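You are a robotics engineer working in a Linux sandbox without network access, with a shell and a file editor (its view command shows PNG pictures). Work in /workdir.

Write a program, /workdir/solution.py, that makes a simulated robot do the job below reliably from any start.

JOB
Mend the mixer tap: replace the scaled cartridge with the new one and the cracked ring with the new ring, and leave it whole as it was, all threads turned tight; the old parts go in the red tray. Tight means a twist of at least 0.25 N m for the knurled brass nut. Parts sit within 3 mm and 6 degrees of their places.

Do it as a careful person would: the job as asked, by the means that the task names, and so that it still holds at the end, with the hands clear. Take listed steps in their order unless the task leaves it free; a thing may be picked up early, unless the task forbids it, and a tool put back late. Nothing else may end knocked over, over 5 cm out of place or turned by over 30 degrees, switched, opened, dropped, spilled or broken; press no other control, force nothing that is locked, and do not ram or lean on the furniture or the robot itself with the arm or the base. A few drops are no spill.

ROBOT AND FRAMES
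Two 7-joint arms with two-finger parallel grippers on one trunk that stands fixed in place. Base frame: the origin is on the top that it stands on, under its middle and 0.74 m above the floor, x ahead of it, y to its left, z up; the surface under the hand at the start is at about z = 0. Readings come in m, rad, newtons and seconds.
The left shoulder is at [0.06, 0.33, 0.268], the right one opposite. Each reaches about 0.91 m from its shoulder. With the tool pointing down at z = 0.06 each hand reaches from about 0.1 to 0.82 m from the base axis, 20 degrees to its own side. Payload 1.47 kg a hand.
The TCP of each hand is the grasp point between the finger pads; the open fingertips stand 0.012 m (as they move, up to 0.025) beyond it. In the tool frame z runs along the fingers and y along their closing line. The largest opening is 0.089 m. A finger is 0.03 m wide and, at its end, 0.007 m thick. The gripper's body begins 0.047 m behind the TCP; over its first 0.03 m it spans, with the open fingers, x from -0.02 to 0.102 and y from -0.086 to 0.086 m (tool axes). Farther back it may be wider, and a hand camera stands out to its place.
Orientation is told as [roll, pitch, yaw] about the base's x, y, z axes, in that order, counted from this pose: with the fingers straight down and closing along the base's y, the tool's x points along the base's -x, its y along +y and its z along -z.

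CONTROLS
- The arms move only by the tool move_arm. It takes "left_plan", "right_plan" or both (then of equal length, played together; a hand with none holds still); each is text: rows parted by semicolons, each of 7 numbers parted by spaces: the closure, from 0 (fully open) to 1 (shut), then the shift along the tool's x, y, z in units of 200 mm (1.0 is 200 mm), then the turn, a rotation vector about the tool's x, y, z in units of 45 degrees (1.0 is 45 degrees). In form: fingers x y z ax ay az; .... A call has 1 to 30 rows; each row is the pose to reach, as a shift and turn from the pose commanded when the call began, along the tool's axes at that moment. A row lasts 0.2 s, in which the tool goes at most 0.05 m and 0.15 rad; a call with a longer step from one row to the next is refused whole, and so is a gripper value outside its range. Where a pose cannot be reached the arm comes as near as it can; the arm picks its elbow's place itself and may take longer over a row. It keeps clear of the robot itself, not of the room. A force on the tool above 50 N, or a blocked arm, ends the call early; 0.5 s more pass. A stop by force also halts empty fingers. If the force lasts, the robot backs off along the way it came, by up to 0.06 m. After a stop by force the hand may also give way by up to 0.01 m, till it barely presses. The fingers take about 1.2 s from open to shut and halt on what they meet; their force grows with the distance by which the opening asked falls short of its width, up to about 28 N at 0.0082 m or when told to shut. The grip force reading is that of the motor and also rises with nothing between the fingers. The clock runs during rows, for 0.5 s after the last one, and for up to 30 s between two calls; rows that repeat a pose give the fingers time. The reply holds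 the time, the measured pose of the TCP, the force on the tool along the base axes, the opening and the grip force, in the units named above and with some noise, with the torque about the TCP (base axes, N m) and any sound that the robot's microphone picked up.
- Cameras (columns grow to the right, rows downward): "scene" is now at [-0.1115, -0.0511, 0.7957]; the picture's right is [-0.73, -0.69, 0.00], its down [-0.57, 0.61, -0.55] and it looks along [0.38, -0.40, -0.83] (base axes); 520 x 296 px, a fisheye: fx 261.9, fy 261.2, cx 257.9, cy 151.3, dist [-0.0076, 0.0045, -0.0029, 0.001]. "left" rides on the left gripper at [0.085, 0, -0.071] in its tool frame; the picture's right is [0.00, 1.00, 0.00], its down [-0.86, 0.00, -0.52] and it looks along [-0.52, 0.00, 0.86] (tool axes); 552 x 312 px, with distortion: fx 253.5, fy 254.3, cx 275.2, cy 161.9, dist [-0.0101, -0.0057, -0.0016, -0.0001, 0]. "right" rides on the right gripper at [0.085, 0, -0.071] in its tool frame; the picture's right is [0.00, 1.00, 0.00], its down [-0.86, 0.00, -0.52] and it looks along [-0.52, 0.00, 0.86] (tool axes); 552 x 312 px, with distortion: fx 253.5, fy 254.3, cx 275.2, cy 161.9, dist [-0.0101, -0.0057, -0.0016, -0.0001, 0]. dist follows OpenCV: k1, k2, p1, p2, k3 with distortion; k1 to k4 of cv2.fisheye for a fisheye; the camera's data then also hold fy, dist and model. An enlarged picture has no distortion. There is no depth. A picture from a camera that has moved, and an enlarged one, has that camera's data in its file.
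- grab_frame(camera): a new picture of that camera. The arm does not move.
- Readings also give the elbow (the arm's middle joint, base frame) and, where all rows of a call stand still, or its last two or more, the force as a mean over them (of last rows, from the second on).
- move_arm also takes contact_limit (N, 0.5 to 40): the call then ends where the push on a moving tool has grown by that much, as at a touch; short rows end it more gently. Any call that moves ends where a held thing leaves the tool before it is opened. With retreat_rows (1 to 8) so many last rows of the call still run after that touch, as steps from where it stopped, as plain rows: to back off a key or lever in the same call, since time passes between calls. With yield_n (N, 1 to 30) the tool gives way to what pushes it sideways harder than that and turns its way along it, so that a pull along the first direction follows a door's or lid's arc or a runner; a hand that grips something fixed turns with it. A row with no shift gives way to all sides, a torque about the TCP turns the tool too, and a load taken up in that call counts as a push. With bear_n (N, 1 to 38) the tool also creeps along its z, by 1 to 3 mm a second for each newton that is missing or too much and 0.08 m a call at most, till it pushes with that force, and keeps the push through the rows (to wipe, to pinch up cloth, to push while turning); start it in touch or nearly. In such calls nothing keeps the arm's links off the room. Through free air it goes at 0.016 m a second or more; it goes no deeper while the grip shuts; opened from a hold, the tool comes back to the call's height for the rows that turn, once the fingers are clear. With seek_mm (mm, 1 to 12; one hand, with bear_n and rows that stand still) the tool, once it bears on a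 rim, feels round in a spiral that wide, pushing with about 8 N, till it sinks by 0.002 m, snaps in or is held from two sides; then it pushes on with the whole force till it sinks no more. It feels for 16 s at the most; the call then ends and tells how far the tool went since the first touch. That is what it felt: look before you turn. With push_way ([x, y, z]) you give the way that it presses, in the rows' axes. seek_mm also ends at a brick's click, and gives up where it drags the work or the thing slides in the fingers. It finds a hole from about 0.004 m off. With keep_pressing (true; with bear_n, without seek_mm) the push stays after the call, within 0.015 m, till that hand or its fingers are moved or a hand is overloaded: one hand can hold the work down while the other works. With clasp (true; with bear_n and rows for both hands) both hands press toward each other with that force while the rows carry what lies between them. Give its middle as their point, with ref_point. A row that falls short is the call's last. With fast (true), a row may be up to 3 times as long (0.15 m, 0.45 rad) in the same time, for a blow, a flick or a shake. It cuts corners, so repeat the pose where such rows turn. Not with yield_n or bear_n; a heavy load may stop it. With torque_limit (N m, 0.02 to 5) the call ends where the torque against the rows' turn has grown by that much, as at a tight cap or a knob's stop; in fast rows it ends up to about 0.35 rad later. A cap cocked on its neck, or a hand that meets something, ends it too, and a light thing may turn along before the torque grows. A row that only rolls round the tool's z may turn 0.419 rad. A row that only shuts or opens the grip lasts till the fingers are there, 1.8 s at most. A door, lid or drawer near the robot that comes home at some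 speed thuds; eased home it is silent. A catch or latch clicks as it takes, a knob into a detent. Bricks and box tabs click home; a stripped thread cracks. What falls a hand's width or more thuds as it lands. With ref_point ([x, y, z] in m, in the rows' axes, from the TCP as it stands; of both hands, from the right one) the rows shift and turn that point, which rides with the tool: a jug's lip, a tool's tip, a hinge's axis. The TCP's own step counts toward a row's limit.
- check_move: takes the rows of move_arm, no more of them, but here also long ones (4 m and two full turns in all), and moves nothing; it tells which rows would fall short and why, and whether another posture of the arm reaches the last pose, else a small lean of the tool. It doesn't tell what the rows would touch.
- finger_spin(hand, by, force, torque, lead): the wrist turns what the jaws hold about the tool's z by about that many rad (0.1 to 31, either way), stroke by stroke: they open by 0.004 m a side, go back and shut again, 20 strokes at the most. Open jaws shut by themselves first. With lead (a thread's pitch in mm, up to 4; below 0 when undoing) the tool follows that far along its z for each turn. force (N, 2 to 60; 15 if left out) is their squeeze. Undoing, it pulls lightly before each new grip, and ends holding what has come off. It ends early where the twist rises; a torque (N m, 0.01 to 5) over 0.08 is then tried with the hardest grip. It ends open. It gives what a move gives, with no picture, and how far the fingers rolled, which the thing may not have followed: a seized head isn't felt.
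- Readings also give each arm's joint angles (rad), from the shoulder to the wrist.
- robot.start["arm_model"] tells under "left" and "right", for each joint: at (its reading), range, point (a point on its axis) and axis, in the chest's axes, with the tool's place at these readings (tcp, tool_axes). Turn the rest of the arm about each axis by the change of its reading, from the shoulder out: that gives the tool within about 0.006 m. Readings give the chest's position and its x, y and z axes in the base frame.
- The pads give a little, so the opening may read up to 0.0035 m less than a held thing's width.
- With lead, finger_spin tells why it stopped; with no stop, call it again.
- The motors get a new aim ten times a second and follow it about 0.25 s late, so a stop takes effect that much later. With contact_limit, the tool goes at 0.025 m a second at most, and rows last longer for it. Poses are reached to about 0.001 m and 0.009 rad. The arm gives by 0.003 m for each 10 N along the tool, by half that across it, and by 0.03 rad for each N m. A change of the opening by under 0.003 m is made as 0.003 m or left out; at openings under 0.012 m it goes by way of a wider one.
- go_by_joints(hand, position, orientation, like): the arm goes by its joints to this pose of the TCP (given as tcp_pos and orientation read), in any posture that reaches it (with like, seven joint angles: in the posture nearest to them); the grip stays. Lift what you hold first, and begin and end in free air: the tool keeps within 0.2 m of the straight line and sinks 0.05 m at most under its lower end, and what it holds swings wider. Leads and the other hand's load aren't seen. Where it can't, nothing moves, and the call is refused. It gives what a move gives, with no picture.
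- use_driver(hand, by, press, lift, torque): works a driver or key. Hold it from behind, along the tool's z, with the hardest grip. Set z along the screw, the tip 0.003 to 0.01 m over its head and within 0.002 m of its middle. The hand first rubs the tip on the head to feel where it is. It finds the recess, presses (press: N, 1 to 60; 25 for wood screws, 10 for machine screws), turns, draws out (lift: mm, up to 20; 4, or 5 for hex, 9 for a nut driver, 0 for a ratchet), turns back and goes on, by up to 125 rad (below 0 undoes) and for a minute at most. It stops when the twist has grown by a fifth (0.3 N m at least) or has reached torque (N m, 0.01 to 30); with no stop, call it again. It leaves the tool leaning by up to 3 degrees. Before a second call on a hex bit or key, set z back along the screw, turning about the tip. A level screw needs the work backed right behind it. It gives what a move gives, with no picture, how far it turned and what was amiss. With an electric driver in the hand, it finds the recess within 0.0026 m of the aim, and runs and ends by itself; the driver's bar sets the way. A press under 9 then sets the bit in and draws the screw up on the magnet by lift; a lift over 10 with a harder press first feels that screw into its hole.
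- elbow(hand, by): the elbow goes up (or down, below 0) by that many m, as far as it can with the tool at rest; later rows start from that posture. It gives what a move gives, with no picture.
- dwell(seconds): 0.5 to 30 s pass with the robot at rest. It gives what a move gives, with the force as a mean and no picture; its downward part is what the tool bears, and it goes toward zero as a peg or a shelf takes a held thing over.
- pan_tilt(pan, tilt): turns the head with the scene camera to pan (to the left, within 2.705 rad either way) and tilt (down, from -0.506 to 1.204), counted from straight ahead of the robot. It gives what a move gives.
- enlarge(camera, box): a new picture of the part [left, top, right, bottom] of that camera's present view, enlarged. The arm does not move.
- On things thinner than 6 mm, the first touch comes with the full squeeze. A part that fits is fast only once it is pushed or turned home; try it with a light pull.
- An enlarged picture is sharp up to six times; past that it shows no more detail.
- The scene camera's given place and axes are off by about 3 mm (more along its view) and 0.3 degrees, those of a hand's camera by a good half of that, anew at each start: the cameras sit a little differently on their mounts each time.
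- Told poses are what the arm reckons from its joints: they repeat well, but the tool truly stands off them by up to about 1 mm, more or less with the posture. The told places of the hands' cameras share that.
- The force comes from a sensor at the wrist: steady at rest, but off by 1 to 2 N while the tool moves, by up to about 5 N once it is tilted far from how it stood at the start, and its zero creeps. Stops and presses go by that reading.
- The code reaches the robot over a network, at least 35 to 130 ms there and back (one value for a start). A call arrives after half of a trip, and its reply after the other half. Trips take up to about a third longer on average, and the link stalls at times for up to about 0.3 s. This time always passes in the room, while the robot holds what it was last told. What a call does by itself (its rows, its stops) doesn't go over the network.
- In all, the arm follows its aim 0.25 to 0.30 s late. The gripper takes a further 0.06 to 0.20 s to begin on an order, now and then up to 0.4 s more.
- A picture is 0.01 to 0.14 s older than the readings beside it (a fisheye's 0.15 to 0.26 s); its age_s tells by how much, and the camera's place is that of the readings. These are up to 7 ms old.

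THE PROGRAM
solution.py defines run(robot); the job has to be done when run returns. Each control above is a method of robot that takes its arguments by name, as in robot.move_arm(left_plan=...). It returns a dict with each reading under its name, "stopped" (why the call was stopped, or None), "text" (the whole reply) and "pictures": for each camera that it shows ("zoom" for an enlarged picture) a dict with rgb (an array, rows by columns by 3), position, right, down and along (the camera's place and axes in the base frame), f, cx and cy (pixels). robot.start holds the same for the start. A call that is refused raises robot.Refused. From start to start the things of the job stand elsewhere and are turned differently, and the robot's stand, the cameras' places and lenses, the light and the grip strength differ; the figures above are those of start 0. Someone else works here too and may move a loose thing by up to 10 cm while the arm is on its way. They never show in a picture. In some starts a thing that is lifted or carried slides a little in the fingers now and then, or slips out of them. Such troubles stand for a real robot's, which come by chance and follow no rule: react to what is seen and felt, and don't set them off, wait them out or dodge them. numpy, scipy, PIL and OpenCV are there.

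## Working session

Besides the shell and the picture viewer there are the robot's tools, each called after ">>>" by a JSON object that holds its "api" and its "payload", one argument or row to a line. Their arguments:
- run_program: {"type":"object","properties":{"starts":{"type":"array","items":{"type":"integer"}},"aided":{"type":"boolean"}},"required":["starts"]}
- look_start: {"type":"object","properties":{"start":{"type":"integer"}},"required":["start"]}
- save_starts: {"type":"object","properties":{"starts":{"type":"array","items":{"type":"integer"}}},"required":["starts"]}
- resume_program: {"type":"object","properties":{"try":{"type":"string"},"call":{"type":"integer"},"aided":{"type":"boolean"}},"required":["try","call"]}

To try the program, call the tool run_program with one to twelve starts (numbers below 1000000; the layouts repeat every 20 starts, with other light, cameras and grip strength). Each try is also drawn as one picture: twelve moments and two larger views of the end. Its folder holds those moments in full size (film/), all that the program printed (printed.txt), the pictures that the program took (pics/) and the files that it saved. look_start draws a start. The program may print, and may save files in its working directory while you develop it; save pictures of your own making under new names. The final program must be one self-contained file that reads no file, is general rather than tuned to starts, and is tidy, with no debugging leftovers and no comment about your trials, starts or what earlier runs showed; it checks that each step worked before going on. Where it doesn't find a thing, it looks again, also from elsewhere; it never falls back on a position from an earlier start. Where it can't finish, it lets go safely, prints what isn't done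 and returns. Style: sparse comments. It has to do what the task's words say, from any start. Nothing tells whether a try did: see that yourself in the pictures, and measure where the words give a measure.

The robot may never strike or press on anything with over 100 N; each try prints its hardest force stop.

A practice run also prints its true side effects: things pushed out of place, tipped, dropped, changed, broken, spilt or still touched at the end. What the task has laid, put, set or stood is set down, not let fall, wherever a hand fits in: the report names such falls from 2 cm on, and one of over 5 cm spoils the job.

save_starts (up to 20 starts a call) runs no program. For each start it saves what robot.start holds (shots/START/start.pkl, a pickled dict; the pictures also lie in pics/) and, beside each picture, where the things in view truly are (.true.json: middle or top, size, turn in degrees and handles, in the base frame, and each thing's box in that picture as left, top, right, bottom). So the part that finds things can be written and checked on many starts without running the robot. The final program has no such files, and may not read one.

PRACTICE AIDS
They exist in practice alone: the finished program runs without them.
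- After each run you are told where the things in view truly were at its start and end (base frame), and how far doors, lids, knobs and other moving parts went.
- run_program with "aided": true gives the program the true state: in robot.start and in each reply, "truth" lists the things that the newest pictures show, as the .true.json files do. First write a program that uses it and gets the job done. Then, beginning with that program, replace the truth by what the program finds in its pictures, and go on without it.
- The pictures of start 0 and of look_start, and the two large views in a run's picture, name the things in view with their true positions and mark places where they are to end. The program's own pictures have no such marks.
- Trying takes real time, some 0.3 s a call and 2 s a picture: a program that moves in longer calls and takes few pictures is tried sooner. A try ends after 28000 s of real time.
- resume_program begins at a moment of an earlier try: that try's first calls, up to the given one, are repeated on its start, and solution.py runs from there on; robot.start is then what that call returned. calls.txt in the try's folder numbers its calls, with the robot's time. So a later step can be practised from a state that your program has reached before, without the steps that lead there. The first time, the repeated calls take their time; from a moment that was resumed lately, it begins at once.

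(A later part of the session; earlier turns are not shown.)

```bash
cd /workdir; cat -n dev/p4.py | sed -n 1,420p
```

```text
     1	
     2	
     3	# ---------------------------------------------------------------- the job
     4	
     5	@dataclass(eq=False)
     6	class Part:
     7	    name: str
     8	    rank: int               # how many parts go into the tap before it
     9	    outline: Callable
    10	    profile: tuple          # (r, z) in mm, from its foot round to its top
    11	    tilts: dict             # how it may come to rest, in groups that look alike, and the score that shows it
    12	    radius: float
    13	    height: float
    14	    width: float            # where the fingers take it
    15	    hold: float             # the TCP's height over its foot in the grip
    16	    crown: float            # where fingertips meet it from above, over its foot
    17	    seat: float             # its foot's height in the tap ...
    18	    entry: float            # ... where it may first meet the tap
    19	    guided: float           # ... and from where the tap guides it
    20	    push: float = 0.0       # the force that the grip can push it on with, if it is a push fit
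    21	    sides: int = 0          # how many ways the fingers can take it; 0 if round
    22	    handle: tuple = ()
    23	    pose: Pose = None       # where it stands when loose; a score of 0 means somewhere near there
    24	    proud: float = 0.0      # how far over its seat it stands when in the tap
    25	
    26	    @property
    27	    def footprint(self):
    28	        return [(0, self.radius), *self.handle]
    29	
    30	    @property
    31	    def opening(self):
    32	        return self.width + (0.016 if self.height < 0.01 else 0.022)
    33	
    34	
    35	LYING, LEANING = PI / 2, 0.4
    36	
    37	
    38	def lever():
    39	    return Part("lever", 4, lever_outline, ((5.5, 0), (19, 0), (17.2, 20.7), (0, 24)),
    40	                {(0,): 0.5, (PI, LYING, -LYING): 0.24},
    41	                radius=0.019, height=0.028, width=0.038, hold=0.028, crown=0.0215,
    42	                seat=0.133, entry=0.144, guided=0.141, push=15, sides=2,
    43	                handle=((0.035, 0.012), (0.055, 0.012), (0.078, 0.012)))
    44	
    45	
    46	def cover():
    47	    return Part("cover", 3, cover_outline, ((24, 0), (26.8, 0), (26.4, 32.5), (9, 36)),
    48	                {(0, PI): 0.28, (LYING,): 0.22, (LEANING, PI - LEANING): 0.25},
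    49	                radius=0.027, height=0.036, width=0.054, hold=0.032, crown=0.036,
    50	                seat=0.095, entry=0.124, guided=0.105, push=8)
    51	
    52	
    53	def nut():
    54	    return Part("nut", 2, nut_outline, ((20, 0), (23, 0), (23, 26), (11, 26)),
    55	                {(0, PI): 0.42, (LYING,): 0.28, (LEANING, PI - LEANING): 0.33},
    56	                radius=0.023, height=0.026, width=0.046, hold=0.028, crown=0.026,
    57	                seat=0.098, entry=0.12, guided=0.108)
    58	
    59	
    60	def ring(name):
    61	    return Part(name, 1, ring_outline, ((11, 0), (17, 0), (17, 8), (11, 8)), {(0,): 0.42, (LEANING,): 0.33},
    62	                radius=0.017, height=0.008, width=0.034, hold=0.026, crown=0.008,
    63	                seat=0.112, entry=0.122, guided=0.116)
    64	
    65	
    66	def cartridge(name):
    67	    profile = (0, 0), (15, 0), (15, 34), (10, 34), (10, 44), (5.3, 44), (5.3, 66), (0, 66)
    68	    return Part(name, 0, cartridge_outline, profile, {(0,): 0.21, (LYING,): 0.25},
    69	                radius=0.019, height=0.066, width=0.009, hold=0.071, crown=0.066,
    70	                seat=0.078, entry=0.107, guided=0.102, push=30, sides=4)
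    71	
    72	
    73	ALL_YAWS = np.arange(24) * PI / 12
    74	LOOKOUTS = ((0.42, 0.22, -0.36), (0.24, 0.14, -0.22), (0.33, 0.4, -0.55), (0.35, 0.1, -0.2))
    75	COLLAR = 0.107
    76	FINGERTIP = 0.025
    77	SLANT, STEEP = 0.65, 0.95
    78	TIGHT = 0.35
    79	
    80	
    81	@dataclass(eq=False)
    82	class Hold:
    83	    """A way to take a fallen part."""
    84	    place: np.ndarray
    85	    yaw: float
    86	    turn: float             # from the yaw at which the wrist can tip the part
    87	    gap: float
    88	    least: float            # the fingers' gap when they have it
    89	    pitch: float = 0.0
    90	    tips: bool = False
    91	
    92	
    93	def holds(part, pose):
    94	    """The ways to take a part as it rests, round its body or by its handle."""
    95	    lying, inverted, handle = abs(pose.tilt) == LYING, pose.tilt == PI, pose.yaw + abs(pose.tilt)
    96	    half = part.height / 2 if lying else part.radius
    97	    raised = 0.007 * (pose.place[2] == TRAY_FLOOR and part.height > 0.02)
    98	    for pitch, k in product((-SLANT, 0.0, SLANT), range(12)):
    99	        yaw, z = pose.yaw + k * PI / 6, raised + (0.03 if pitch else 0.026)
   100	        if part.handle and inverted:
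   101	            k, z = (k + 3) % 6, z + 0.009
   102	        turn = k * PI / 6 if part.handle or pose.tilt % PI else 0
   103	        along_handle = part.handle and abs(np.sin(yaw - handle)) < 0.1
   104	        if along_handle and not pitch:
   105	            yield Hold(pose.place + [*0.06 * unit(handle), 0.026], yaw, turn, 0.04, 0.004)
   106	        if along_handle or inverted or not part.handle:
   107	            tips = not turn and (lying or inverted) and (pitch < 0 or lying and not (pitch or part.sides))
   108	            place = pose.place + [*tips * np.sign(pitch) * (0.027 - half) * unit(yaw), z]
   109	            gap = 0.02 + max(2 * part.radius, lying * part.height * abs(np.sin(turn)))
   110	            yield Hold(place, yaw, turn, gap, 0.75 * min(2 * part.radius, part.height), pitch, tips)
   111	
   112	
   113	class Job:
   114	    def __init__(self, robot):
   115	        self.robot, self.arms = robot, (Arm(robot, "left"), Arm(robot, "right"))
   116	        self.lever, self.cover, self.nut = lever(), cover(), nut()
   117	        self.old_ring, self.new_ring = ring("cracked ring"), ring("new ring")
   118	        self.old_cartridge, self.new_cartridge = cartridge("scaled cartridge"), cartridge("new cartridge")
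   119	        self.stack = [self.old_cartridge, self.old_ring, self.nut, self.cover, self.lever]
   120	        self.parts = self.stack + [self.new_cartridge, self.new_ring]
   121	        self.steps = [(step, part) for step, parts in (
   122	            (self.find_spare, (self.new_ring, self.new_cartridge)),
   123	            (self.put_aside, (self.lever, self.cover, self.nut)),
   124	            (self.discard, (self.old_ring, self.old_cartridge)),
   125	            (self.fit_on, (self.new_cartridge, self.new_ring, self.nut, self.cover, self.lever))) for part in parts]
   126	        self.arm = self.table = self.held = self.grip = self.bias = None
   127	        self.failed_at = []
   128	
   129	    @property
   130	    def tap(self):
   131	        return self.table.tap
   132	
   133	    def in_tap(self, part):
   134	        return Pose(np.r_[self.tap.xy, part.seat + part.proud], self.tap.yaw)
   135	
   136	    def summit(self):
   137	        return max([COLLAR] + [part.seat + part.proud + part.height for part in self.stack])
   138	
   139	    def standing(self):
   140	        return [part for part in self.parts if part.pose and part.pose.score]
   141	
   142	    def failures(self, xy):
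   143	        """How often the hand has failed to take or leave a part there."""
   144	        return sum(np.linalg.norm(xy - place, axis=-1) < 0.03 for place in self.failed_at)
   145	
   146	    def lose(self, part, xy):
   147	        """Notes that the part has to be looked for, from that place on."""
   148	        self.stack = [other for other in self.stack if other is not part]
   149	        self.held, part.pose, part.proud = None, Pose(np.r_[xy, 0]), 0.0
   150	
   151	    # ---- getting about
   152	
   153	    def survey(self):
   154	        """Looks straight down from both hands till the tap and the trays are found."""
   155	        views, top = [], None
   156	        for arm in self.arms:
   157	            arm.go_to_height(0.43, rest=0)
   158	        for k, (x, left, right) in enumerate(LOOKOUTS):
   159	            for arm, y in zip(self.arms, (left, right)):
   160	                arm.go([x, y, 0.43], yaw=PI, pitch=0.545)
   161	                views.append(arm.frame())
   162	                top = top or self.spot_lever(arm, views[-1], self.lever.seat)
   163	            if k and top:
   164	                self.table = Table(views, Pose(np.r_[top.xy, 0], top.yaw))
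   165	                if self.table.red_tray and self.table.parts_tray:
   166	                    return
   167	        if not (top and self.table.red_tray):
   168	            raise Trouble("the tap or the red tray is not in sight")
   169	
   170	    def heights(self, xy=None, but=None):
   171	        at_tap = xy is not None and np.linalg.norm(xy - self.tap.xy) < 0.02
   172	        return self.table.heights([part for part in self.standing() if part is not but],
   173	                                  0.097 if at_tap else self.summit())
   174	
   175	    def clutter(self):
   176	        return np.maximum(self.heights(), 0.025 * (self.table.taken | (self.table.floor(CELLS) > 0)))
   177	
   178	    def strained(self, xy, yaw, pitch, margin=0.0):
   179	        """Whether the pitched tool puts the wrist over the leaflet, too near a shoulder or too far from its own."""
   180	        wrist = xy + 0.25 * np.sin(pitch) * np.moveaxis(unit(yaw), 0, -1)
   181	        spare = np.min([self.table.before_leaflet(wrist), 0.61 - self.arm.distance(wrist),
   182	                        *[arm.distance(wrist) - 0.27 for arm in self.arms]], 0)
   183	        return (spare < margin) & (pitch != 0)
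   184	
   185	    def merit(self, xy, z, gap, yaws, but=None, pitch=0.0):
   186	        """How well the hand fits in at each of the yaws; below 0 where it does not."""
   187	        arm = self.arm
   188	        clear = room(self.heights(xy, but), hand_discs(z, gap, pitch), xy[None], yaws)[:, 0]
   189	        ease, turn = arm.ease(xy, yaws), np.abs([arm.winding(xy, yaw) for yaw in yaws])
   190	        rims = [self.table.rim(xy + gap / 2 * unit(yaws + side).T) for side in (PI / 2, -PI / 2)]
   191	        unfit = (ease < 0.35) | self.strained(xy, yaws, pitch) | (np.ptp(rims, 0) > z - FINGERTIP - 0.005 * abs(pitch))
   192	        return np.minimum(clear, 0.025) + 0.004 * np.minimum(ease, 1.2) - 0.0003 * turn - unfit
   193	
   194	    def best_yaw(self, xy, z, gap):
   195	        return ALL_YAWS[self.merit(xy, z, gap, ALL_YAWS).argmax()]
   196	
   197	    def free_place(self, discs, stances=((0, 0),)):
   198	        """A place near the tap and a yaw with room for the discs, where the tool can be turned and pitched so."""
   199	        arm, table, yaws = self.arm, self.table, ALL_YAWS[::2]
   200	        places = CELLS[::3, ::3].reshape(-1, 2)
   201	        places = places[(places[:, 0] > 0.16) & (table.before_leaflet(places) > -0.03) & (arm.distance(places) < 0.59)
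   202	                        & (np.minimum(*[other.distance(places) for other in self.arms]) > 0.25)
   203	                        & (np.linalg.norm(places - self.tap.xy, axis=1) < 0.68)]
   204	        merit = np.minimum(room(self.clutter(), discs, places, yaws), 0.022)
   205	        merit -= 0.03 * (np.linalg.norm(places - self.tap.xy, axis=1) + self.failures(places))
   206	        merit -= 0.0007 * np.abs([arm.winding(places, yaw) for yaw in yaws])
   207	        for turn, pitch in stances:
   208	            tool = yaws[:, None] + turn
   209	            merit -= (arm.ease(places, tool) < 0.8) | self.strained(places, tool, pitch, 0.025)
   210	        i, j = np.unravel_index(merit.argmax(), merit.shape)
   211	        return places[j], yaws[i]
   212	
   213	    def open_air(self, xy):
   214	        """The nearest place that the hand can cruise to: within reach, between the trunk and the leaflet."""
   215	        arm, leaflet = self.arm, self.table.leaflet
   216	        xy = np.maximum(xy, [0.19, -np.inf])
   217	        xy = arm.shoulder + (xy - arm.shoulder) * np.clip(1, 0.21 / arm.distance(xy), 0.65 / arm.distance(xy))
   218	        return xy + min(0, self.table.before_leaflet(xy)) * unit(leaflet.yaw) if leaflet else xy
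   219	
   220	    def travel(self, xy, z, yaw, gap=None):
   221	        """Goes over the things on the table, round the arm's own post."""
   222	        arm = self.arm
   223	        here, hand = arm.place[:2], dict(yaw=yaw, gap=gap)
   224	        if np.linalg.norm(xy - here) < 0.055 and abs(arm.winding(xy, yaw)) < 0.3:
   225	            level = max(z, arm.place[2])
   226	            arm.go([*here, level], [*xy, level], [*xy, z], rest=2, **hand)
   227	            return
   228	        level = max(CRUISE, self.summit() + 0.035)
   229	        if arm.place[2] < level - 0.002:
   230	            arm.go([*here, max(arm.place[2], CLEAR)], [*self.open_air(here), level], rest=0)
   231	        arm.straighten()
   232	        a, b, level = self.open_air(arm.place[:2]), self.open_air(xy), max(level, arm.place[2])
   233	        share = np.clip((arm.shoulder - a) @ (b - a) / ((b - a) @ (b - a) + 1e-9), 0, 1)
   234	        arm.go([*a, level], [*self.open_air(a + share * (b - a)), level], [*b, level], rest=0, **hand)
   235	        arm.straighten()
   236	        arm.go([*b, max(z, CRUISE)], [*xy, max(z, CLEAR)], [*xy, z], rest=2, **hand)
   237	
   238	    def withdraw(self, arm):
   239	        xy, z = arm.place[:2], arm.place[2]
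   240	        inward = arm.shoulder + min(0.6, arm.distance(xy)) * unit(arm.azimuth(xy))
   241	        if z < 0.33:
   242	            arm.go([*xy, max(z, CRUISE)], [*inward, 0.33], rest=0)
   243	        arm.go([0.3, 0.52 * arm.side, 0.42], yaw=PI)
   244	
   245	    def use_arm_for(self, *places):
   246	        """Keeps the arm at work if it reaches the places with ease, else takes the nearer."""
   247	        def stretch(arm):
   248	            return max(arm.distance(xy) for xy in (self.tap.xy, *places))
   249	
   250	        arm = self.arm if self.arm and stretch(self.arm) < 0.65 else min(self.arms, key=stretch)
   251	        if arm is not self.arm:
   252	            self.withdraw(next(other for other in self.arms if other is not arm))
   253	            self.arm = arm
   254	        if not arm.calibrated:
   255	            self.calibrate()
   256	
   257	    # ---- seeing and feeling
   258	
   259	    def spot_lever(self, arm, view, z):
   260	        for xy in dot_hints(view, z + DOTS, 3):
   261	            guess = Pose(np.r_[xy, z])
   262	            near = arm.close_up(guess.place, 0.03, 0.03)
   263	            pose = near and find_dots(near, guess, 0.03)
   264	            if pose:
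   265	                return pose
   266	        return None
   267	
   268	    def measure(self, part, guess, reach, view=None):
   269	        """The part's pose from a close-up, if it stands within `reach` of the guess; None is the bare tap."""
   270	        radius, height = (part.radius, part.height) if part else (0.019, 0)
   271	        view = view or self.arm.close_up(guess.place, radius + reach + 0.003, height)
   272	        if view is None:
   273	            return None
   274	        if part is self.lever:
   275	            return find_dots(view, guess, reach + 0.01)
   276	        outline = collar_outline if not part else stem_outline if part.sides and part in self.stack else part.outline
   277	        pose = fit(view, outline, guess, (reach, reach, 0), 0.15 if not part or part.sides else 0)
   278	        return pose if pose.score > 0.11 + 4 * reach else None
   279	
   280	    def tap_top(self):
   281	        """The tap's topmost part and its pose; None stands for the collar."""
   282	        if self.stack:
   283	            return self.stack[-1], self.in_tap(self.stack[-1])
   284	        return None, Pose(np.r_[self.tap.xy, COLLAR], self.tap.yaw)
   285	
   286	    def sight_plate(self, reach):
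   287	        """Finds the tap by its base plate; it may have been turned or pushed."""
   288	        middle = self.tap.xy + 0.04 * unit(self.tap.yaw)
   289	        yaw = self.best_yaw(middle, 0.25, FULL_GAP)
   290	        self.travel(self.open_air(middle + 0.03 * unit(yaw)), 0.25, yaw, None if self.held else FULL_GAP)
   291	        pose = fit(self.arm.frame(), plate_outline, self.tap, (reach, reach, 0), 0.5, step=0.003)
   292	        if pose.score > 0.16:
   293	            self.table.tap = pose
   294	
   295	    def sight_tap(self, yaw):
   296	        """Hovers by the tap, so that nothing held hides it, and finds its topmost part anew."""
   297	        held = self.held
   298	        z = self.summit() + (held.hold + 0.024 if held else 0.04)
   299	        aside = np.array([0.03, 0.04 * bool(held.handle)] if held else [0, 0])
   300	        for turn, reach in ((0, 0.007), (0, 0.02), (1.2, 0.01)):
   301	            yaw += turn * np.sign(wrap(yaw - self.arm.azimuth(self.tap.xy)))
   302	            if turn:
   303	                self.sight_plate(0.11)
   304	            self.travel(self.tap.xy + turned(aside, yaw), z, yaw, None if held else FULL_GAP)
   305	            top, guess = self.tap_top()
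   306	            pose = self.measure(top, guess, reach)
   307	            if pose and top and top.proud:
   308	                return pose
   309	            if pose:
   310	                keyed = not top or top is self.lever
   311	                self.table.tap = Pose(np.r_[pose.xy, 0], pose.yaw if keyed else self.tap.yaw)
   312	                return Pose(pose.place, self.tap.yaw, pose.score)
   313	        if top and top.proud:
   314	            return guess
   315	        raise Miss("the tap does not look as it should")
   316	
   317	    def sight_red_tray(self, yaw):
   318	        tray = self.table.red_tray
   319	        self.travel(self.open_air(tray.xy - 0.02 * unit(yaw)), CRUISE, yaw, None if self.held else FULL_GAP)
   320	        self.table.red_tray = find_tray(from_above([self.arm.frame()], redness, 0.02), 0.6) or tray
   321	        return self.table.red_tray
   322	
   323	    def calibrate(self):
   324	        """Finds the camera's true mounting from those views of the tap, taken all round it, that agree."""
   325	        arm, sights = self.arm, []
   326	        top, guess = self.tap_top()
   327	        level = guess.place[2] + (DOTS if top is self.lever else top.crown if top else 0)
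   328	        turns = [0.6, 1.9, 3.2, 4.5, 5.7]
   329	        if abs(arm.winding(self.tap.xy, arm.azimuth(self.tap.xy) + turns[0])) > PI:
   330	            turns.reverse()
   331	        for turn, z in zip(turns, (0.235, 0.2, 0.235, 0.2, 0.2)):
   332	            self.travel(self.tap.xy, z, arm.azimuth(self.tap.xy) + turn, FULL_GAP)
   333	            view = arm.close_up(np.r_[self.tap.xy, level - 0.026], 0.042, 0.03)
   334	            pose = view and self.measure(top, guess, 0.012, view)
   335	            if pose:
   336	                sights.append((view.picture, view.pixel([*pose.xy, level])))
   337	        if len(sights) < 3:
   338	            self.sight_plate(0.11)
   339	            raise Miss("the tap cannot be seen well enough")
   340	
   341	        def misfit(x, *some):
   342	            misses = [View(picture, x[:6]).point(pixel, level) - x[6:] for picture, pixel in some]
   343	            return np.r_[np.ravel(misses) / 0.0002, x[:3] / 0.002, x[3:6] / 0.003]
   344	
   345	        results = [least_squares(misfit, np.r_[arm.fix, self.tap.xy], x_scale=0.001, args=some)
   346	                   for count in range(3, len(sights) + 1) for some in combinations(sights, count)]
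   347	        x = min(results, key=lambda result: result.cost - 3 * len(result.fun)).x
   348	        arm.fix, arm.calibrated = x[:6], True
   349	        self.table.tap = Pose(np.r_[x[6:], 0], self.tap.yaw)
   350	
   351	    def feel_for(self, part, margin, force=0):
   352	        """Finds by a touch from above, or a push of that force, whether and how high the part sits in the tap."""
   353	        arm = self.arm
   354	        seated = part.seat + part.crown + FINGERTIP
   355	        near = np.linalg.norm(arm.place[:2] - self.tap.xy) < 0.02
   356	        self.travel(self.tap.xy, seated + margin, arm.yaw if near else self.best_yaw(self.tap.xy, seated, 0))
   357	        arm.set_gap(0 if part.sides else 0.026)
   358	        touched = arm.touch_down(seated - 0.005) and arm.tcp[2] > seated - 0.003
   359	        for _ in range(2 if touched and force else 0):
   360	            arm.go(rest=8, bear_n=force, yield_n=3)
   361	            snapped = "snap" in arm.reply["text"]
   362	            arm.rise(0.01)
   363	            arm.aim([*self.tap.xy, arm.place[2]], arm.yaw)
   364	            arm.touch_down(seated - 0.005)
   365	            if snapped:
   366	                break
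   367	        proud = arm.tcp[2] - seated
   368	        arm.rise(0.02)
   369	        if proud < -0.0025:
   370	            return False
   371	        part.pose, part.proud = None, proud if proud > 0.002 else 0.0
   372	        self.stack.append(part)
   373	        return True
   374	
   375	    # ---- finding loose parts
   376	
   377	    def search(self, part):
   378	        """Looks for a loose part round about where it was, from several sides, then again less strictly."""
   379	        middle = part.pose.xy
   380	        for strictness, away, turn, tilts in product((1, 0.7), (0, 0.2), (PI, PI / 2, -PI / 2, 0.6), part.tilts):
   381	            with suppress(Miss):
   382	                xy = middle + away * unit(self.arm.azimuth(middle) + turn)
   383	                pose = self.look_out(part, tilts, strictness * part.tilts[tilts], xy, turn)
   384	                if pose:
   385	                    return pose
   386	        raise Trouble(f"the {part.name} is not to be found")
   387	
   388	    def look_out(self, part, tilts, least, xy, turn):
   389	        over = self.open_air(xy)
   390	        self.travel(over, 0.235, self.arm.azimuth(over) + turn, FULL_GAP)
   391	        guesses = [guess for guess in self.candidates(part, tilts, xy) if guess.score > 0.8 * least]
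   392	        while guesses:
   393	            alike = [guess for guess in guesses if np.linalg.norm(guess.xy - guesses[0].xy) < 0.04]
   394	            guesses = [guess for guess in guesses if guess not in alike]
   395	            pose = self.confirm(part, alike, turn)
   396	            pose = pose.score > least + 0.07 * self.failures(pose.xy) and self.orient(part, pose)
   397	            if pose:
   398	                return pose
   399	        return None
   400	
   401	    def examine(self, part, guess, reach):
   402	        if part is self.lever and not guess.tilt:
   403	            return self.measure(part, guess, 0.015) or Pose(guess.place)
   404	        extent = 0.085 if part.handle else max(part.radius, part.height / 2) + 0.01
   405	        view = self.arm.close_up(guess.place, extent, max(part.height, 2 * part.radius * abs(np.sin(guess.tilt))))
   406	        pose = judge(view, part.profile, guess, reach, bool(part.handle)) if view else Pose(guess.place)
   407	        if part is self.lever and room(self.clutter(), [(0, 0, part.radius, 0)], pose.xy[None], [0]) > 0:
   408	            pose.score += 0.1   # its edges are faint, but nothing on the bare table looks like it
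   409	        return pose
   410	
   411	    def candidates(self, part, tilts, xy):
   412	        """Poses round xy that look like the part from where the hand is, the best first."""
   413	        arm, view = self.arm, self.arm.frame()
   414	        if part is self.lever and tilts == (0,):
   415	            pose = self.spot_lever(arm, view, 0)
   416	            return [Pose(np.r_[pose.xy, self.table.floor(pose.xy)], pose.yaw, pose.score)] if pose else []
   417	        places = xy + grid(steps(0.17, 0.002), steps(0.17, 0.002)).reshape(-1, 2)
   418	        places = places[~self.table.under_leaflet(places, -0.02)]
   419	        for known in [self.tap] + [other.pose for other in self.standing()]:
   420	            places = places[np.linalg.norm(places - known.xy, axis=1) > 0.028]
```

```bash
cd /workdir; cat -n dev/p4.py | sed -n 420,830p; cat dev/p5.py
```

```text
   420	            places = places[np.linalg.norm(places - known.xy, axis=1) > 0.028]
   421	        if LEANING in tilts:
   422	            places = places[room(self.heights(), [(0, 0, part.radius, 0)], places, [0])[0] < 0.002]
   423	        if not len(places):
   424	            return []
   425	        places = np.c_[places, self.table.floor(places) * (LEANING not in tilts)]
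   426	        poses = [self.examine(part, guess, 0.005) for tilt in tilts for guess in scan(view, part.profile, tilt, places)]
   427	        return sorted(poses, key=lambda pose: -pose.score)
   428	
   429	    def confirm(self, part, guesses, turn):
   430	        """Looks at a place from another side, where only the true one of the guesses still fits."""
   431	        arm, xy = self.arm, self.open_air(guesses[0].xy)
   432	        self.travel(xy, CRUISE, arm.azimuth(xy) + turn + 1.4 * np.sign(turn))
   433	        poses = [self.examine(part, guess, 0.002) for guess in guesses]
   434	        for guess, pose in zip(guesses, poses):
   435	            pose.score = (guess.score + 2 * pose.score) / 3
   436	        return max(poses, key=lambda pose: pose.score)
   437	
   438	    def orient(self, part, guess):
   439	        """Finds what a first look does not tell: which end of a part is its top, and how a cartridge is turned."""
   440	        arm, yaw = self.arm, self.arm.yaw
   441	        if guess.tilt == LYING and part.sides == 4:
   442	            reverse = Pose(guess.place + [*0.032 * unit(guess.yaw), 0], guess.yaw + PI, tilt=LYING)
   443	            return max((self.examine(part, pose, 0.004) for pose in (guess, reverse)), key=lambda pose: pose.score)
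   444	        if guess.tilt == LYING and not part.sides:
   445	            if part.pose.tilt == LYING:
   446	                return Pose(guess.place, guess.yaw + whole(part.pose.yaw - guess.yaw, 2), guess.score, LYING)
   447	            ends = {yaw: self.open_air(guess.xy - 0.08 * unit(yaw)) for yaw in (guess.yaw, guess.yaw + PI)}
   448	            yaw = max(ends, key=lambda yaw: (guess.xy - ends[yaw]) @ unit(yaw) + min(arm.ease(ends[yaw], yaw), 0.4))
   449	            self.travel(ends[yaw], CRUISE, yaw)
   450	            view = arm.close_up(guess.place, part.radius + 0.01, 2 * part.radius)
   451	            top_first = view and shows_bore(view, part.profile, Pose(guess.place, yaw, tilt=LYING))
   452	            return Pose(guess.place, yaw if top_first else yaw + PI, guess.score, LYING)
   453	        if part in (self.nut, self.cover) and not guess.tilt % PI:
   454	            view = arm.close_up(guess.place, part.radius + 0.01, part.height)
   455	            upright = not view or fit(view, lambda eye: arc(*part.profile[-1]), guess, (0.002, 0.002, 0)).score > 0.36
   456	            return Pose(guess.place, guess.yaw, guess.score, 0 if upright else PI)
   457	        if guess.tilt or part.sides < 4:
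   458	            return guess
   459	        if part is self.new_cartridge:
   460	            self.travel(self.open_air(guess.xy + 0.07 * unit(yaw)), CRUISE, yaw)
   461	        view = arm.close_up(guess.place, part.radius + 0.008, part.height)
   462	        if not view or part is self.old_cartridge:
   463	            return view and fit(view, cartridge_outline, guess, (0.003, 0.003, 0), PI / 4)
   464	        pose = fit(view, shoulder_outline, guess, (0.004, 0.004, 0))
   465	        pose.yaw = lug_yaw(view, pose.place)
   466	        return None if pose.yaw is None else pose
   467	
   468	    def locate(self, part):
   469	        """Finds a part that is not where it was, in the tap or on the table, and there stands it free."""
   470	        if not part.pose or part.pose.score:
   471	            return
   472	        self.use_arm_for(part.pose.xy)
   473	        by_tap = np.linalg.norm(part.pose.xy - self.tap.xy) < 0.11
   474	        if by_tap and part.rank == len(self.stack) and self.feel_for(part, 0.06):
   475	            return
   476	        for k in range(9):
   477	            pose = self.search(part)
   478	            self.use_arm_for(pose.xy)
   479	            if not pose.tilt and self.grasp(part, pose)[1] > 0 and self.failures(pose.xy) < 2:
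   480	                part.pose = pose
   481	                return
   482	            self.lose(part, pose.xy)
   483	            if not (part is self.lever and abs(pose.tilt) == LYING and self.topple(part, pose)):
   484	                self.rescue(part, pose, -0.012 - 0.005 * k)
   485	        raise Trouble(f"the {part.name} cannot be stood up")
   486	
   487	    # ---- standing fallen parts up
   488	
   489	    def topple(self, part, pose):
   490	        """Pushes a part that lies on its side over onto its foot; returns whether there was room for that."""
   491	        arm, way = self.arm, np.r_[np.sign(pose.tilt) * unit(pose.yaw), 0]
   492	        start = pose.place - (part.height / 2 + 0.02) * way + [0, 0, 1.65 * part.radius + FINGERTIP]
   493	        yaws = pose.yaw + ALL_YAWS[::6]
   494	        merit = self.merit(start[:2], start[2], 0, yaws)
   495	        if merit.max() < 0:
   496	            return False
   497	        self.travel(start[:2], start[2] + 0.04, yaws[merit.argmax()], 0)
   498	        blocked = arm.touch_down(start[2]) or arm.go(
   499	            start + 0.015 * way, start + (part.height + 0.022) * way + [0, 0, 0.008], step=0.003, contact_limit=8)
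   500	        arm.rise(0.06)
   501	        return not blocked
   502	
   503	    def drag(self, part, pose):
   504	        """Draws a part that cannot be taken away from what hems it in, with the fingertips on its top."""
   505	        arm, floor, ways = self.arm, pose.place[2], unit(ALL_YAWS).T
   506	        clear = room(self.heights(), [(0, 0, 0, floor + 0.004)], pose.xy + 0.012 * ways, [0])
   507	        way = ways[clear.argmax()]
   508	        xy, z = pose.xy + 0.008 * way, floor + part.height + FINGERTIP
   509	        self.travel(xy, z + 0.04, self.best_yaw(xy, z, 0), 0)
   510	        if arm.touch_down(floor + FINGERTIP + 0.003):
   511	            arm.go(arm.place + [*0.03 * way, 0], step=0.002, bear_n=4)
   512	        else:
   513	            self.failed_at.append(pose.xy)
   514	        arm.rise(0.06)
   515	
   516	    def rate(self, part, hold):
   517	        """How good a hold is; best are those that tip the part toward upright."""
   518	        merit = self.merit(hold.place[:2], hold.place[2], hold.gap, np.array([hold.yaw]), part, hold.pitch)[0]
   519	        return merit + (hold.tips and merit > -0.008) - 0.01 * abs(np.sin(2 * hold.turn)) - 0.005 * abs(hold.pitch)
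   520	
   521	    def seize(self, hold):
   522	        """Feels its way in along the fingers and shuts them; returns whether they have the part."""
   523	        arm, back = self.arm, pointing_down(hold.yaw, hold.pitch) @ [0, 0, -0.07]
   524	        with suppress(Miss):
   525	            self.travel((hold.place + back)[:2], HIGH, hold.yaw, hold.gap)
   526	            arm.go(arm.place, yaw=hold.yaw, pitch=hold.pitch)
   527	            arm.go(hold.place + back, hold.place, step=0.01, contact_limit=5)
   528	            if np.linalg.norm(arm.tcp - hold.place) < 0.016:
   529	                arm.set_gap(0)
   530	                if hold.least < arm.gap < hold.gap - 0.018:
   531	                    return True
   532	                arm.set_gap(hold.gap)
   533	            arm.back_off(0.07)
   534	        return False
   535	
   536	    def rescue(self, part, pose, least):
   537	        """Takes a part that has fallen over or is hemmed in, and puts it in the open, tipped toward upright."""
   538	        arm, merits = self.arm, {hold: self.rate(part, hold) for hold in holds(part, pose)}
   539	        best = sorted(merits, key=merits.get, reverse=True)[:3]
   540	        hold = next((hold for hold in best if merits[hold] > least and self.seize(hold)), None)
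   541	        if not hold:
   542	            self.drag(part, pose)
   543	            return
   544	        self.held, self.grip, arm.load = part, Pose(np.array([0, 0, -0.03])), arm.gap
   545	        last = STEEP if hold.tips else hold.pitch
   546	        stances = (hold.turn, last), (0, -SLANT if pose.tilt and not hold.tips else 0)
   547	        discs = [(*turned(disc[:2], turn), *disc[2:]) for turn, pitch in stances
   548	                 for disc in hand_discs(0.03, hold.gap, pitch)]
   549	        for a, r, low in [(a, r + 0.025, 0) for a, r in part.footprint] + [(0, 0.125, 0.085)]:
   550	            middle = pose.xy + a * unit(pose.yaw + abs(pose.tilt)) - hold.place[:2]
   551	            discs.append((*turned(middle, hold.turn - hold.yaw), r, low))
   552	        xy, yaw = self.free_place(discs, stances)
   553	        arm.back_off(0.035)
   554	        self.travel(xy, HIGH, yaw + hold.turn)
   555	        arm.go([*xy, 0.12], yaw=yaw + hold.turn, pitch=last)
   556	        arm.touch_down(0.02, 3)
   557	        arm.set_gap(hold.gap)
   558	        self.held, part.pose = None, Pose(np.r_[xy, 0], yaw, tilt=hold.tips * (pose.tilt - LYING))
   559	        arm.back_off(0.1)
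   560	
   561	    # ---- handling
   562	
   563	    def grasp(self, part, pose):
   564	        """The best yaw to take the part at, which also suits the tap, and how well the hand fits in."""
   565	        turns = np.linspace(0, 2 * PI, part.sides or 24, endpoint=False)
   566	        here = self.merit(pose.xy, pose.place[2] + part.hold, part.opening, pose.yaw + turns, part)
   567	        there = self.merit(self.tap.xy, part.seat + part.hold, part.opening, self.tap.yaw + turns)
   568	        merit = here + there - 0.1 * (here < 0)
   569	        if part is self.new_cartridge:
   570	            merit[1::2] += 0.01
   571	        return pose.yaw + turns[merit.argmax()], here[merit.argmax()]
   572	
   573	    def pick(self, part, *then):
   574	        """Takes the part from the tap or the table, with an arm that also reaches where it goes then."""
   575	        self.locate(part)
   576	        place = part.pose or self.in_tap(part)
   577	        self.use_arm_for(place.xy, *then)
   578	        arm, yaw = self.arm, self.grasp(part, place)[0]
   579	        if part in self.stack:
   580	            pose = self.sight_tap(yaw)
   581	        else:
   582	            self.travel(place.xy, place.place[2] + HOVER, yaw, part.opening)
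   583	            pose = self.measure(part, place, 0.008)
   584	        if pose and part.sides:
   585	            yaw = pose.yaw + whole(yaw - pose.yaw, part.sides)
   586	        reached = pose and self.reach_round(part, pose, yaw)
   587	        if reached and part is self.nut and part in self.stack:
   588	            self.unscrew()
   589	        elif reached:
   590	            arm.set_gap(0)
   591	        if not (reached and -0.004 < arm.gap - part.width < 0.002):
   592	            arm.set_gap(part.opening)
   593	            if part.pose or part.proud:
   594	                self.lose(part, place.xy)
   595	                self.failed_at.append(place.xy)
   596	            raise Miss(f"the fingers did not get the {part.name}")
   597	        self.held, part.pose, arm.load = part, None, part.width
   598	        if part in self.stack:
   599	            self.pull_off()
   600	
   601	    def reach_round(self, part, pose, yaw):
   602	        """Lowers the open fingers round the part and notes how it stands between them."""
   603	        arm = self.arm
   604	        above = pose.place[2] + part.height + 0.035
   605	        self.travel(pose.xy, above, yaw, part.opening)
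   606	        if np.linalg.norm(arm.tcp[:2] - pose.xy) > 0.0006:
   607	            arm.aim([*pose.xy, above], yaw)
   608	        if arm.touch_down(pose.place[2] + part.hold, 6):
   609	            return False
   610	        view = arm.close_up(pose.place, part.radius + 0.006, part.height)
   611	        pose = self.measure(part, pose, 0.003, view) or part.proud and pose
   612	        if pose:
   613	            frame = about_z(yaw_of(arm.axes))
   614	            turn = whole(pose.yaw - yaw, 4) if part.sides == 4 else wrap(pose.yaw - yaw_of(arm.axes))
   615	            self.grip = Pose((pose.place - arm.tcp) @ frame * [1, 0, 1], turn)
   616	            free = pose if part in self.stack else fit(view, part.outline, pose, (0.003, 0.003, 0.003), step=0.0003)
   617	            self.bias = (free.place - pose.place) @ frame
   618	        return bool(pose)
   619	
   620	    def unscrew(self):
   621	        """Undoes the nut in long strokes till it follows a light pull."""
   622	        arm = self.arm
   623	        place, yaw = arm.place, arm.azimuth(arm.place) + 0.6
   624	        for _ in range(9):
   625	            arm.set_gap(self.nut.opening)
   626	            arm.aim(place, yaw)
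   627	            arm.set_gap(0)
   628	            if not arm.go(place + [0, 0, 0.0016], yaw=yaw + 5, torque_limit=0.5):
   629	                place = place + [0, 0, 0.0016]
   630	            if all(self.follows(place + [0, 0, lift]) for lift in (0.003, 0.006)):
   631	                return
   632	
   633	    def follows(self, place):
   634	        self.arm.go(place, rest=2)
   635	        return self.arm.push > -3
   636	
   637	    def pull_off(self):
   638	        """Pulls the held part out of the tap, gently enough that the tap stays standing."""
   639	        arm, part = self.arm, self.held
   640	        start, weight = arm.tcp[2], 2.5
   641	        for _ in range(25):
   642	            arm.go(arm.place + [0, 0, 0.002], rest=0)
   643	            risen = arm.tcp[2] - start
   644	            if risen > 0.003 and arm.push > -weight:
   645	                self.stack, part.proud = [other for other in self.stack if other is not part], 0.0
   646	                return
   647	            if risen > 0.008 and arm.push < -22:
   648	                break
   649	        arm.go_to_height(start, step=0.003)
   650	        self.let_go()
   651	        if part not in self.stack:
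   652	            self.lose(part, self.tap.xy)
   653	        raise Miss(f"the {part.name} does not come off")
   654	
   655	    def check_grip(self):
   656	        """Measures how the held part sits in the fingers now; it may have slid."""
   657	        arm, part, grip = self.arm, self.held, self.grip
   658	        yaw = yaw_of(arm.axes)
   659	        guess = Pose(arm.tcp + about_z(yaw) @ grip.place, yaw + grip.yaw)
   660	        view = arm.close_up(guess.place - [0, 0, 0.014], part.radius + 0.006, part.height + 0.02)
   661	        pose = fit(view, part.outline, guess, (0.002, 0.002, 0), 0.25 if part.handle else 0)
   662	        slid = fit(view, part.outline, Pose(guess.place - [0, 0, 0.006], pose.yaw), (0.004, 0.004, 0.012))
   663	        slid.place = slid.place - about_z(yaw) @ self.bias
   664	        if abs(slid.place[2] - guess.place[2]) > 0.0012 and slid.score > 1.1 * pose.score:
   665	            pose = slid
   666	        if pose.score > 0.12:
   667	            self.grip = Pose((pose.place - arm.tcp) @ about_z(yaw), wrap(pose.yaw - yaw))
   668	
   669	    def foot(self):
   670	        return self.arm.tcp + about_z(self.arm.yaw) @ self.grip.place
   671	
   672	    def let_go(self):
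   673	        self.arm.set_gap(max(self.held.opening, self.arm.gap + 0.012))
   674	        self.held = None
   675	
   676	    def set_down(self, xy, yaw):
   677	        arm, part = self.arm, self.held
   678	        floor = self.table.floor(xy)
   679	        self.travel(xy, floor + part.hold + 0.028, yaw)
   680	        self.check_grip()
   681	        arm.touch_down(floor + 0.02, 3)
   682	        guess = Pose(np.r_[self.foot()[:2], floor], yaw + self.grip.yaw)
   683	        self.let_go()
   684	        part.pose = guess
   685	        arm.go_to_height(HOVER, rest=2)
   686	        part.pose = self.measure(part, guess, 0.005) or guess
   687	        if not part.pose.score:
   688	            raise Miss(f"the {part.name} does not stand where it was put")
   689	
   690	    def park(self):
   691	        """Stands the held part on a free place near the tap."""
   692	        part, ahead = self.held, np.cos(self.grip.yaw)
   693	        discs = hand_discs(part.hold, part.opening) + [(a * ahead, 0, r, 0) for a, r in part.footprint]
   694	        self.set_down(*self.free_place(discs))
   695	        if part is self.new_cartridge:
   696	            self.lose(part, part.pose.xy)
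   697	
   698	    def offer(self):
   699	        """Lowers the held part into the tap, turned as it was there, till the tap guides it."""
   700	        arm, part = self.arm, self.held
   701	        for _ in range(2):
   702	            self.sight_tap(self.tap.yaw - self.grip.yaw)
   703	            self.check_grip()
   704	            yaw = self.tap.yaw - self.grip.yaw
   705	            xy, hang = self.tap.xy - turned(self.grip.xy, yaw), -self.grip.place[2]
   706	            self.travel(xy, arm.place[2], yaw)
   707	            arm.aim([*xy, max(part.entry, self.summit()) + 0.005 + hang], yaw)
   708	            arm.touch_down(part.seat + hang - 0.001)
   709	            if self.foot()[2] > part.guided:
   710	                self.check_grip()
   711	            stuck = np.inf
   712	            while part.guided < self.foot()[2] < stuck - 0.002:
   713	                stuck = self.foot()[2]
   714	                arm.go(rest=1, bear_n=9, seek_mm=3)
   715	            if self.foot()[2] <= part.guided:
   716	                self.table.tap = Pose(np.r_[self.foot()[:2], 0], self.tap.yaw)
   717	                return
   718	        raise Miss(f"the {part.name} does not go in")
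   719	
   720	    def push_in(self):
   721	        arm, part = self.arm, self.held
   722	        yaw = arm.yaw
   723	        arm.go(rest=12, bear_n=part.push, yield_n=3)
   724	        for turn in (0.06, -0.06, 0.12, -0.12) if part is self.new_cartridge else ():
   725	            if self.foot()[2] > part.seat + 0.003:
   726	                arm.go(arm.place, yaw=yaw + turn, rest=6, bear_n=part.push, yield_n=3)
   727	
   728	    def screw_on(self):
   729	        return any(self.arm.spin(by=30, lead=2, force=25, torque=0.1) and self.tighten() for _ in range(5))
   730	
   731	    def tighten(self):
   732	        """Turns the nut on in small steps; returns whether the wrist has felt that it is tight."""
   733	        arm, part = self.arm, self.nut
   734	        yaw = arm.azimuth(arm.place) + 3.5
   735	        arm.go(arm.place, yaw=yaw, gap=part.opening, rest=2)
   736	        pose = self.measure(part, self.in_tap(part), 0.007)
   737	        if not pose:
   738	            return False
   739	        self.table.tap = Pose(pose.place * [1, 1, 0], self.tap.yaw)
   740	        arm.aim(pose.place + [0, 0, part.hold], yaw)
   741	        slack, twists = arm.twist, [0.0]
   742	        arm.set_gap(0)
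   743	        for _ in range(40):
   744	            arm.go(arm.place, yaw=arm.yaw - (0.025 if max(twists) > 0.12 else 0.05))
   745	            twists.append(arm.twist - slack)
   746	            if max(twists) > 0.5 or sum(twist > TIGHT for twist in twists) > 5:
   747	                return True
   748	        return False
   749	
   750	    # ---- the steps
   751	
   752	    def find_spare(self, part):
   753	        tray = self.table.parts_tray
   754	        part.pose = part.pose or Pose(tray.place if tray else 2 * self.tap.place - self.table.red_tray.place)
   755	        self.locate(part)
   756	
   757	    def put_aside(self, part):
   758	        self.pick(part)
   759	        self.park()
   760	
   761	    def discard(self, part):
   762	        self.pick(part, self.table.red_tray.xy)
   763	        arm, tray = self.arm, self.table.red_tray
   764	        tray = self.sight_red_tray(self.best_yaw(tray.xy, TRAY_FLOOR + part.hold, part.opening))
   765	        way = unit(tray.yaw) * np.sign(unit(tray.yaw) @ (arm.shoulder - tray.xy))
   766	        xy = tray.xy + (0.042 if part.sides else -0.005) * way
   767	        self.set_down(xy, self.best_yaw(xy, TRAY_FLOOR + part.hold, part.opening))
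   768	        if outside(self.sight_red_tray(arm.yaw), part.pose.xy, TRAY) > -part.radius:
   769	            raise Miss(f"the {part.name} is not in the red tray")
   770	
   771	    def fit_on(self, part):
   772	        self.locate(part)
   773	        if part in self.stack:
   774	            self.put_aside(part)
   775	        if part.sides:
   776	            self.sight_plate(0.006)
   777	        self.pick(part)
   778	        self.offer()
   779	        tight = part is not self.nut or self.screw_on()
   780	        if part.push:
   781	            self.push_in()
   782	        self.let_go()
   783	        self.lose(part, self.tap.xy)
   784	        if not self.feel_for(part, part.guided - part.seat + 0.005, 38 if part.push else 0) or part.proud or not tight:
   785	            raise Miss(f"the {part.name} is not home")
   786	
   787	    def persist(self, step, part):
   788	        for tries_left in range(6, -1, -1):
   789	            try:
   790	                if self.held:
   791	                    self.pull_off()
   792	                    self.park()
   793	                return step(part)
   794	            except (Miss, self.robot.Refused) as miss:
   795	                if isinstance(miss, Slipped):
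   796	                    self.lose(part, self.arm.place[:2])
   797	                    self.arm.set_gap(2 * part.radius + 0.02)
   798	                elif self.held:
   799	                    self.failed_at.append(self.arm.place[:2])
   800	                if not tries_left:
   801	                    raise
   802	
   803	    def work(self):
   804	        self.survey()
   805	        while self.steps:
   806	            self.persist(*self.steps[0])
   807	            self.steps.pop(0)
   808	        self.sight_tap(self.arm.yaw)
   809	        self.withdraw(self.arm)
   810	
   811	    def give_up(self):
   812	        """Puts down what is held, where it is if there is no better way, and takes the hand away."""
   813	        def put_away():
   814	            self.pull_off()
   815	            self.park()
   816	
   817	        def put_straight_down():
   818	            self.arm.touch_down(0.02)
   819	            self.let_go()
   820	
   821	        for way in (put_away, put_straight_down):
   822	            with suppress(Trouble, self.robot.Refused):
   823	                if self.held:
   824	                    way()
   825	        with suppress(Trouble, self.robot.Refused):
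   826	            if self.arm:
   827	                self.withdraw(self.arm)


def run(robot):
    job = Job(robot)
    try:
        job.work()
    except (Trouble, robot.Refused) as trouble:
        job.give_up()
        left = [f"{step.__name__.replace('_', ' ')} ({part.name})" for step, part in job.steps]
        print(f"Stopped: {trouble}. Not done: {', '.join(left) or 'the last look'}.")
    else:
        print("The tap is mended, and the old parts are in the red tray.")
```

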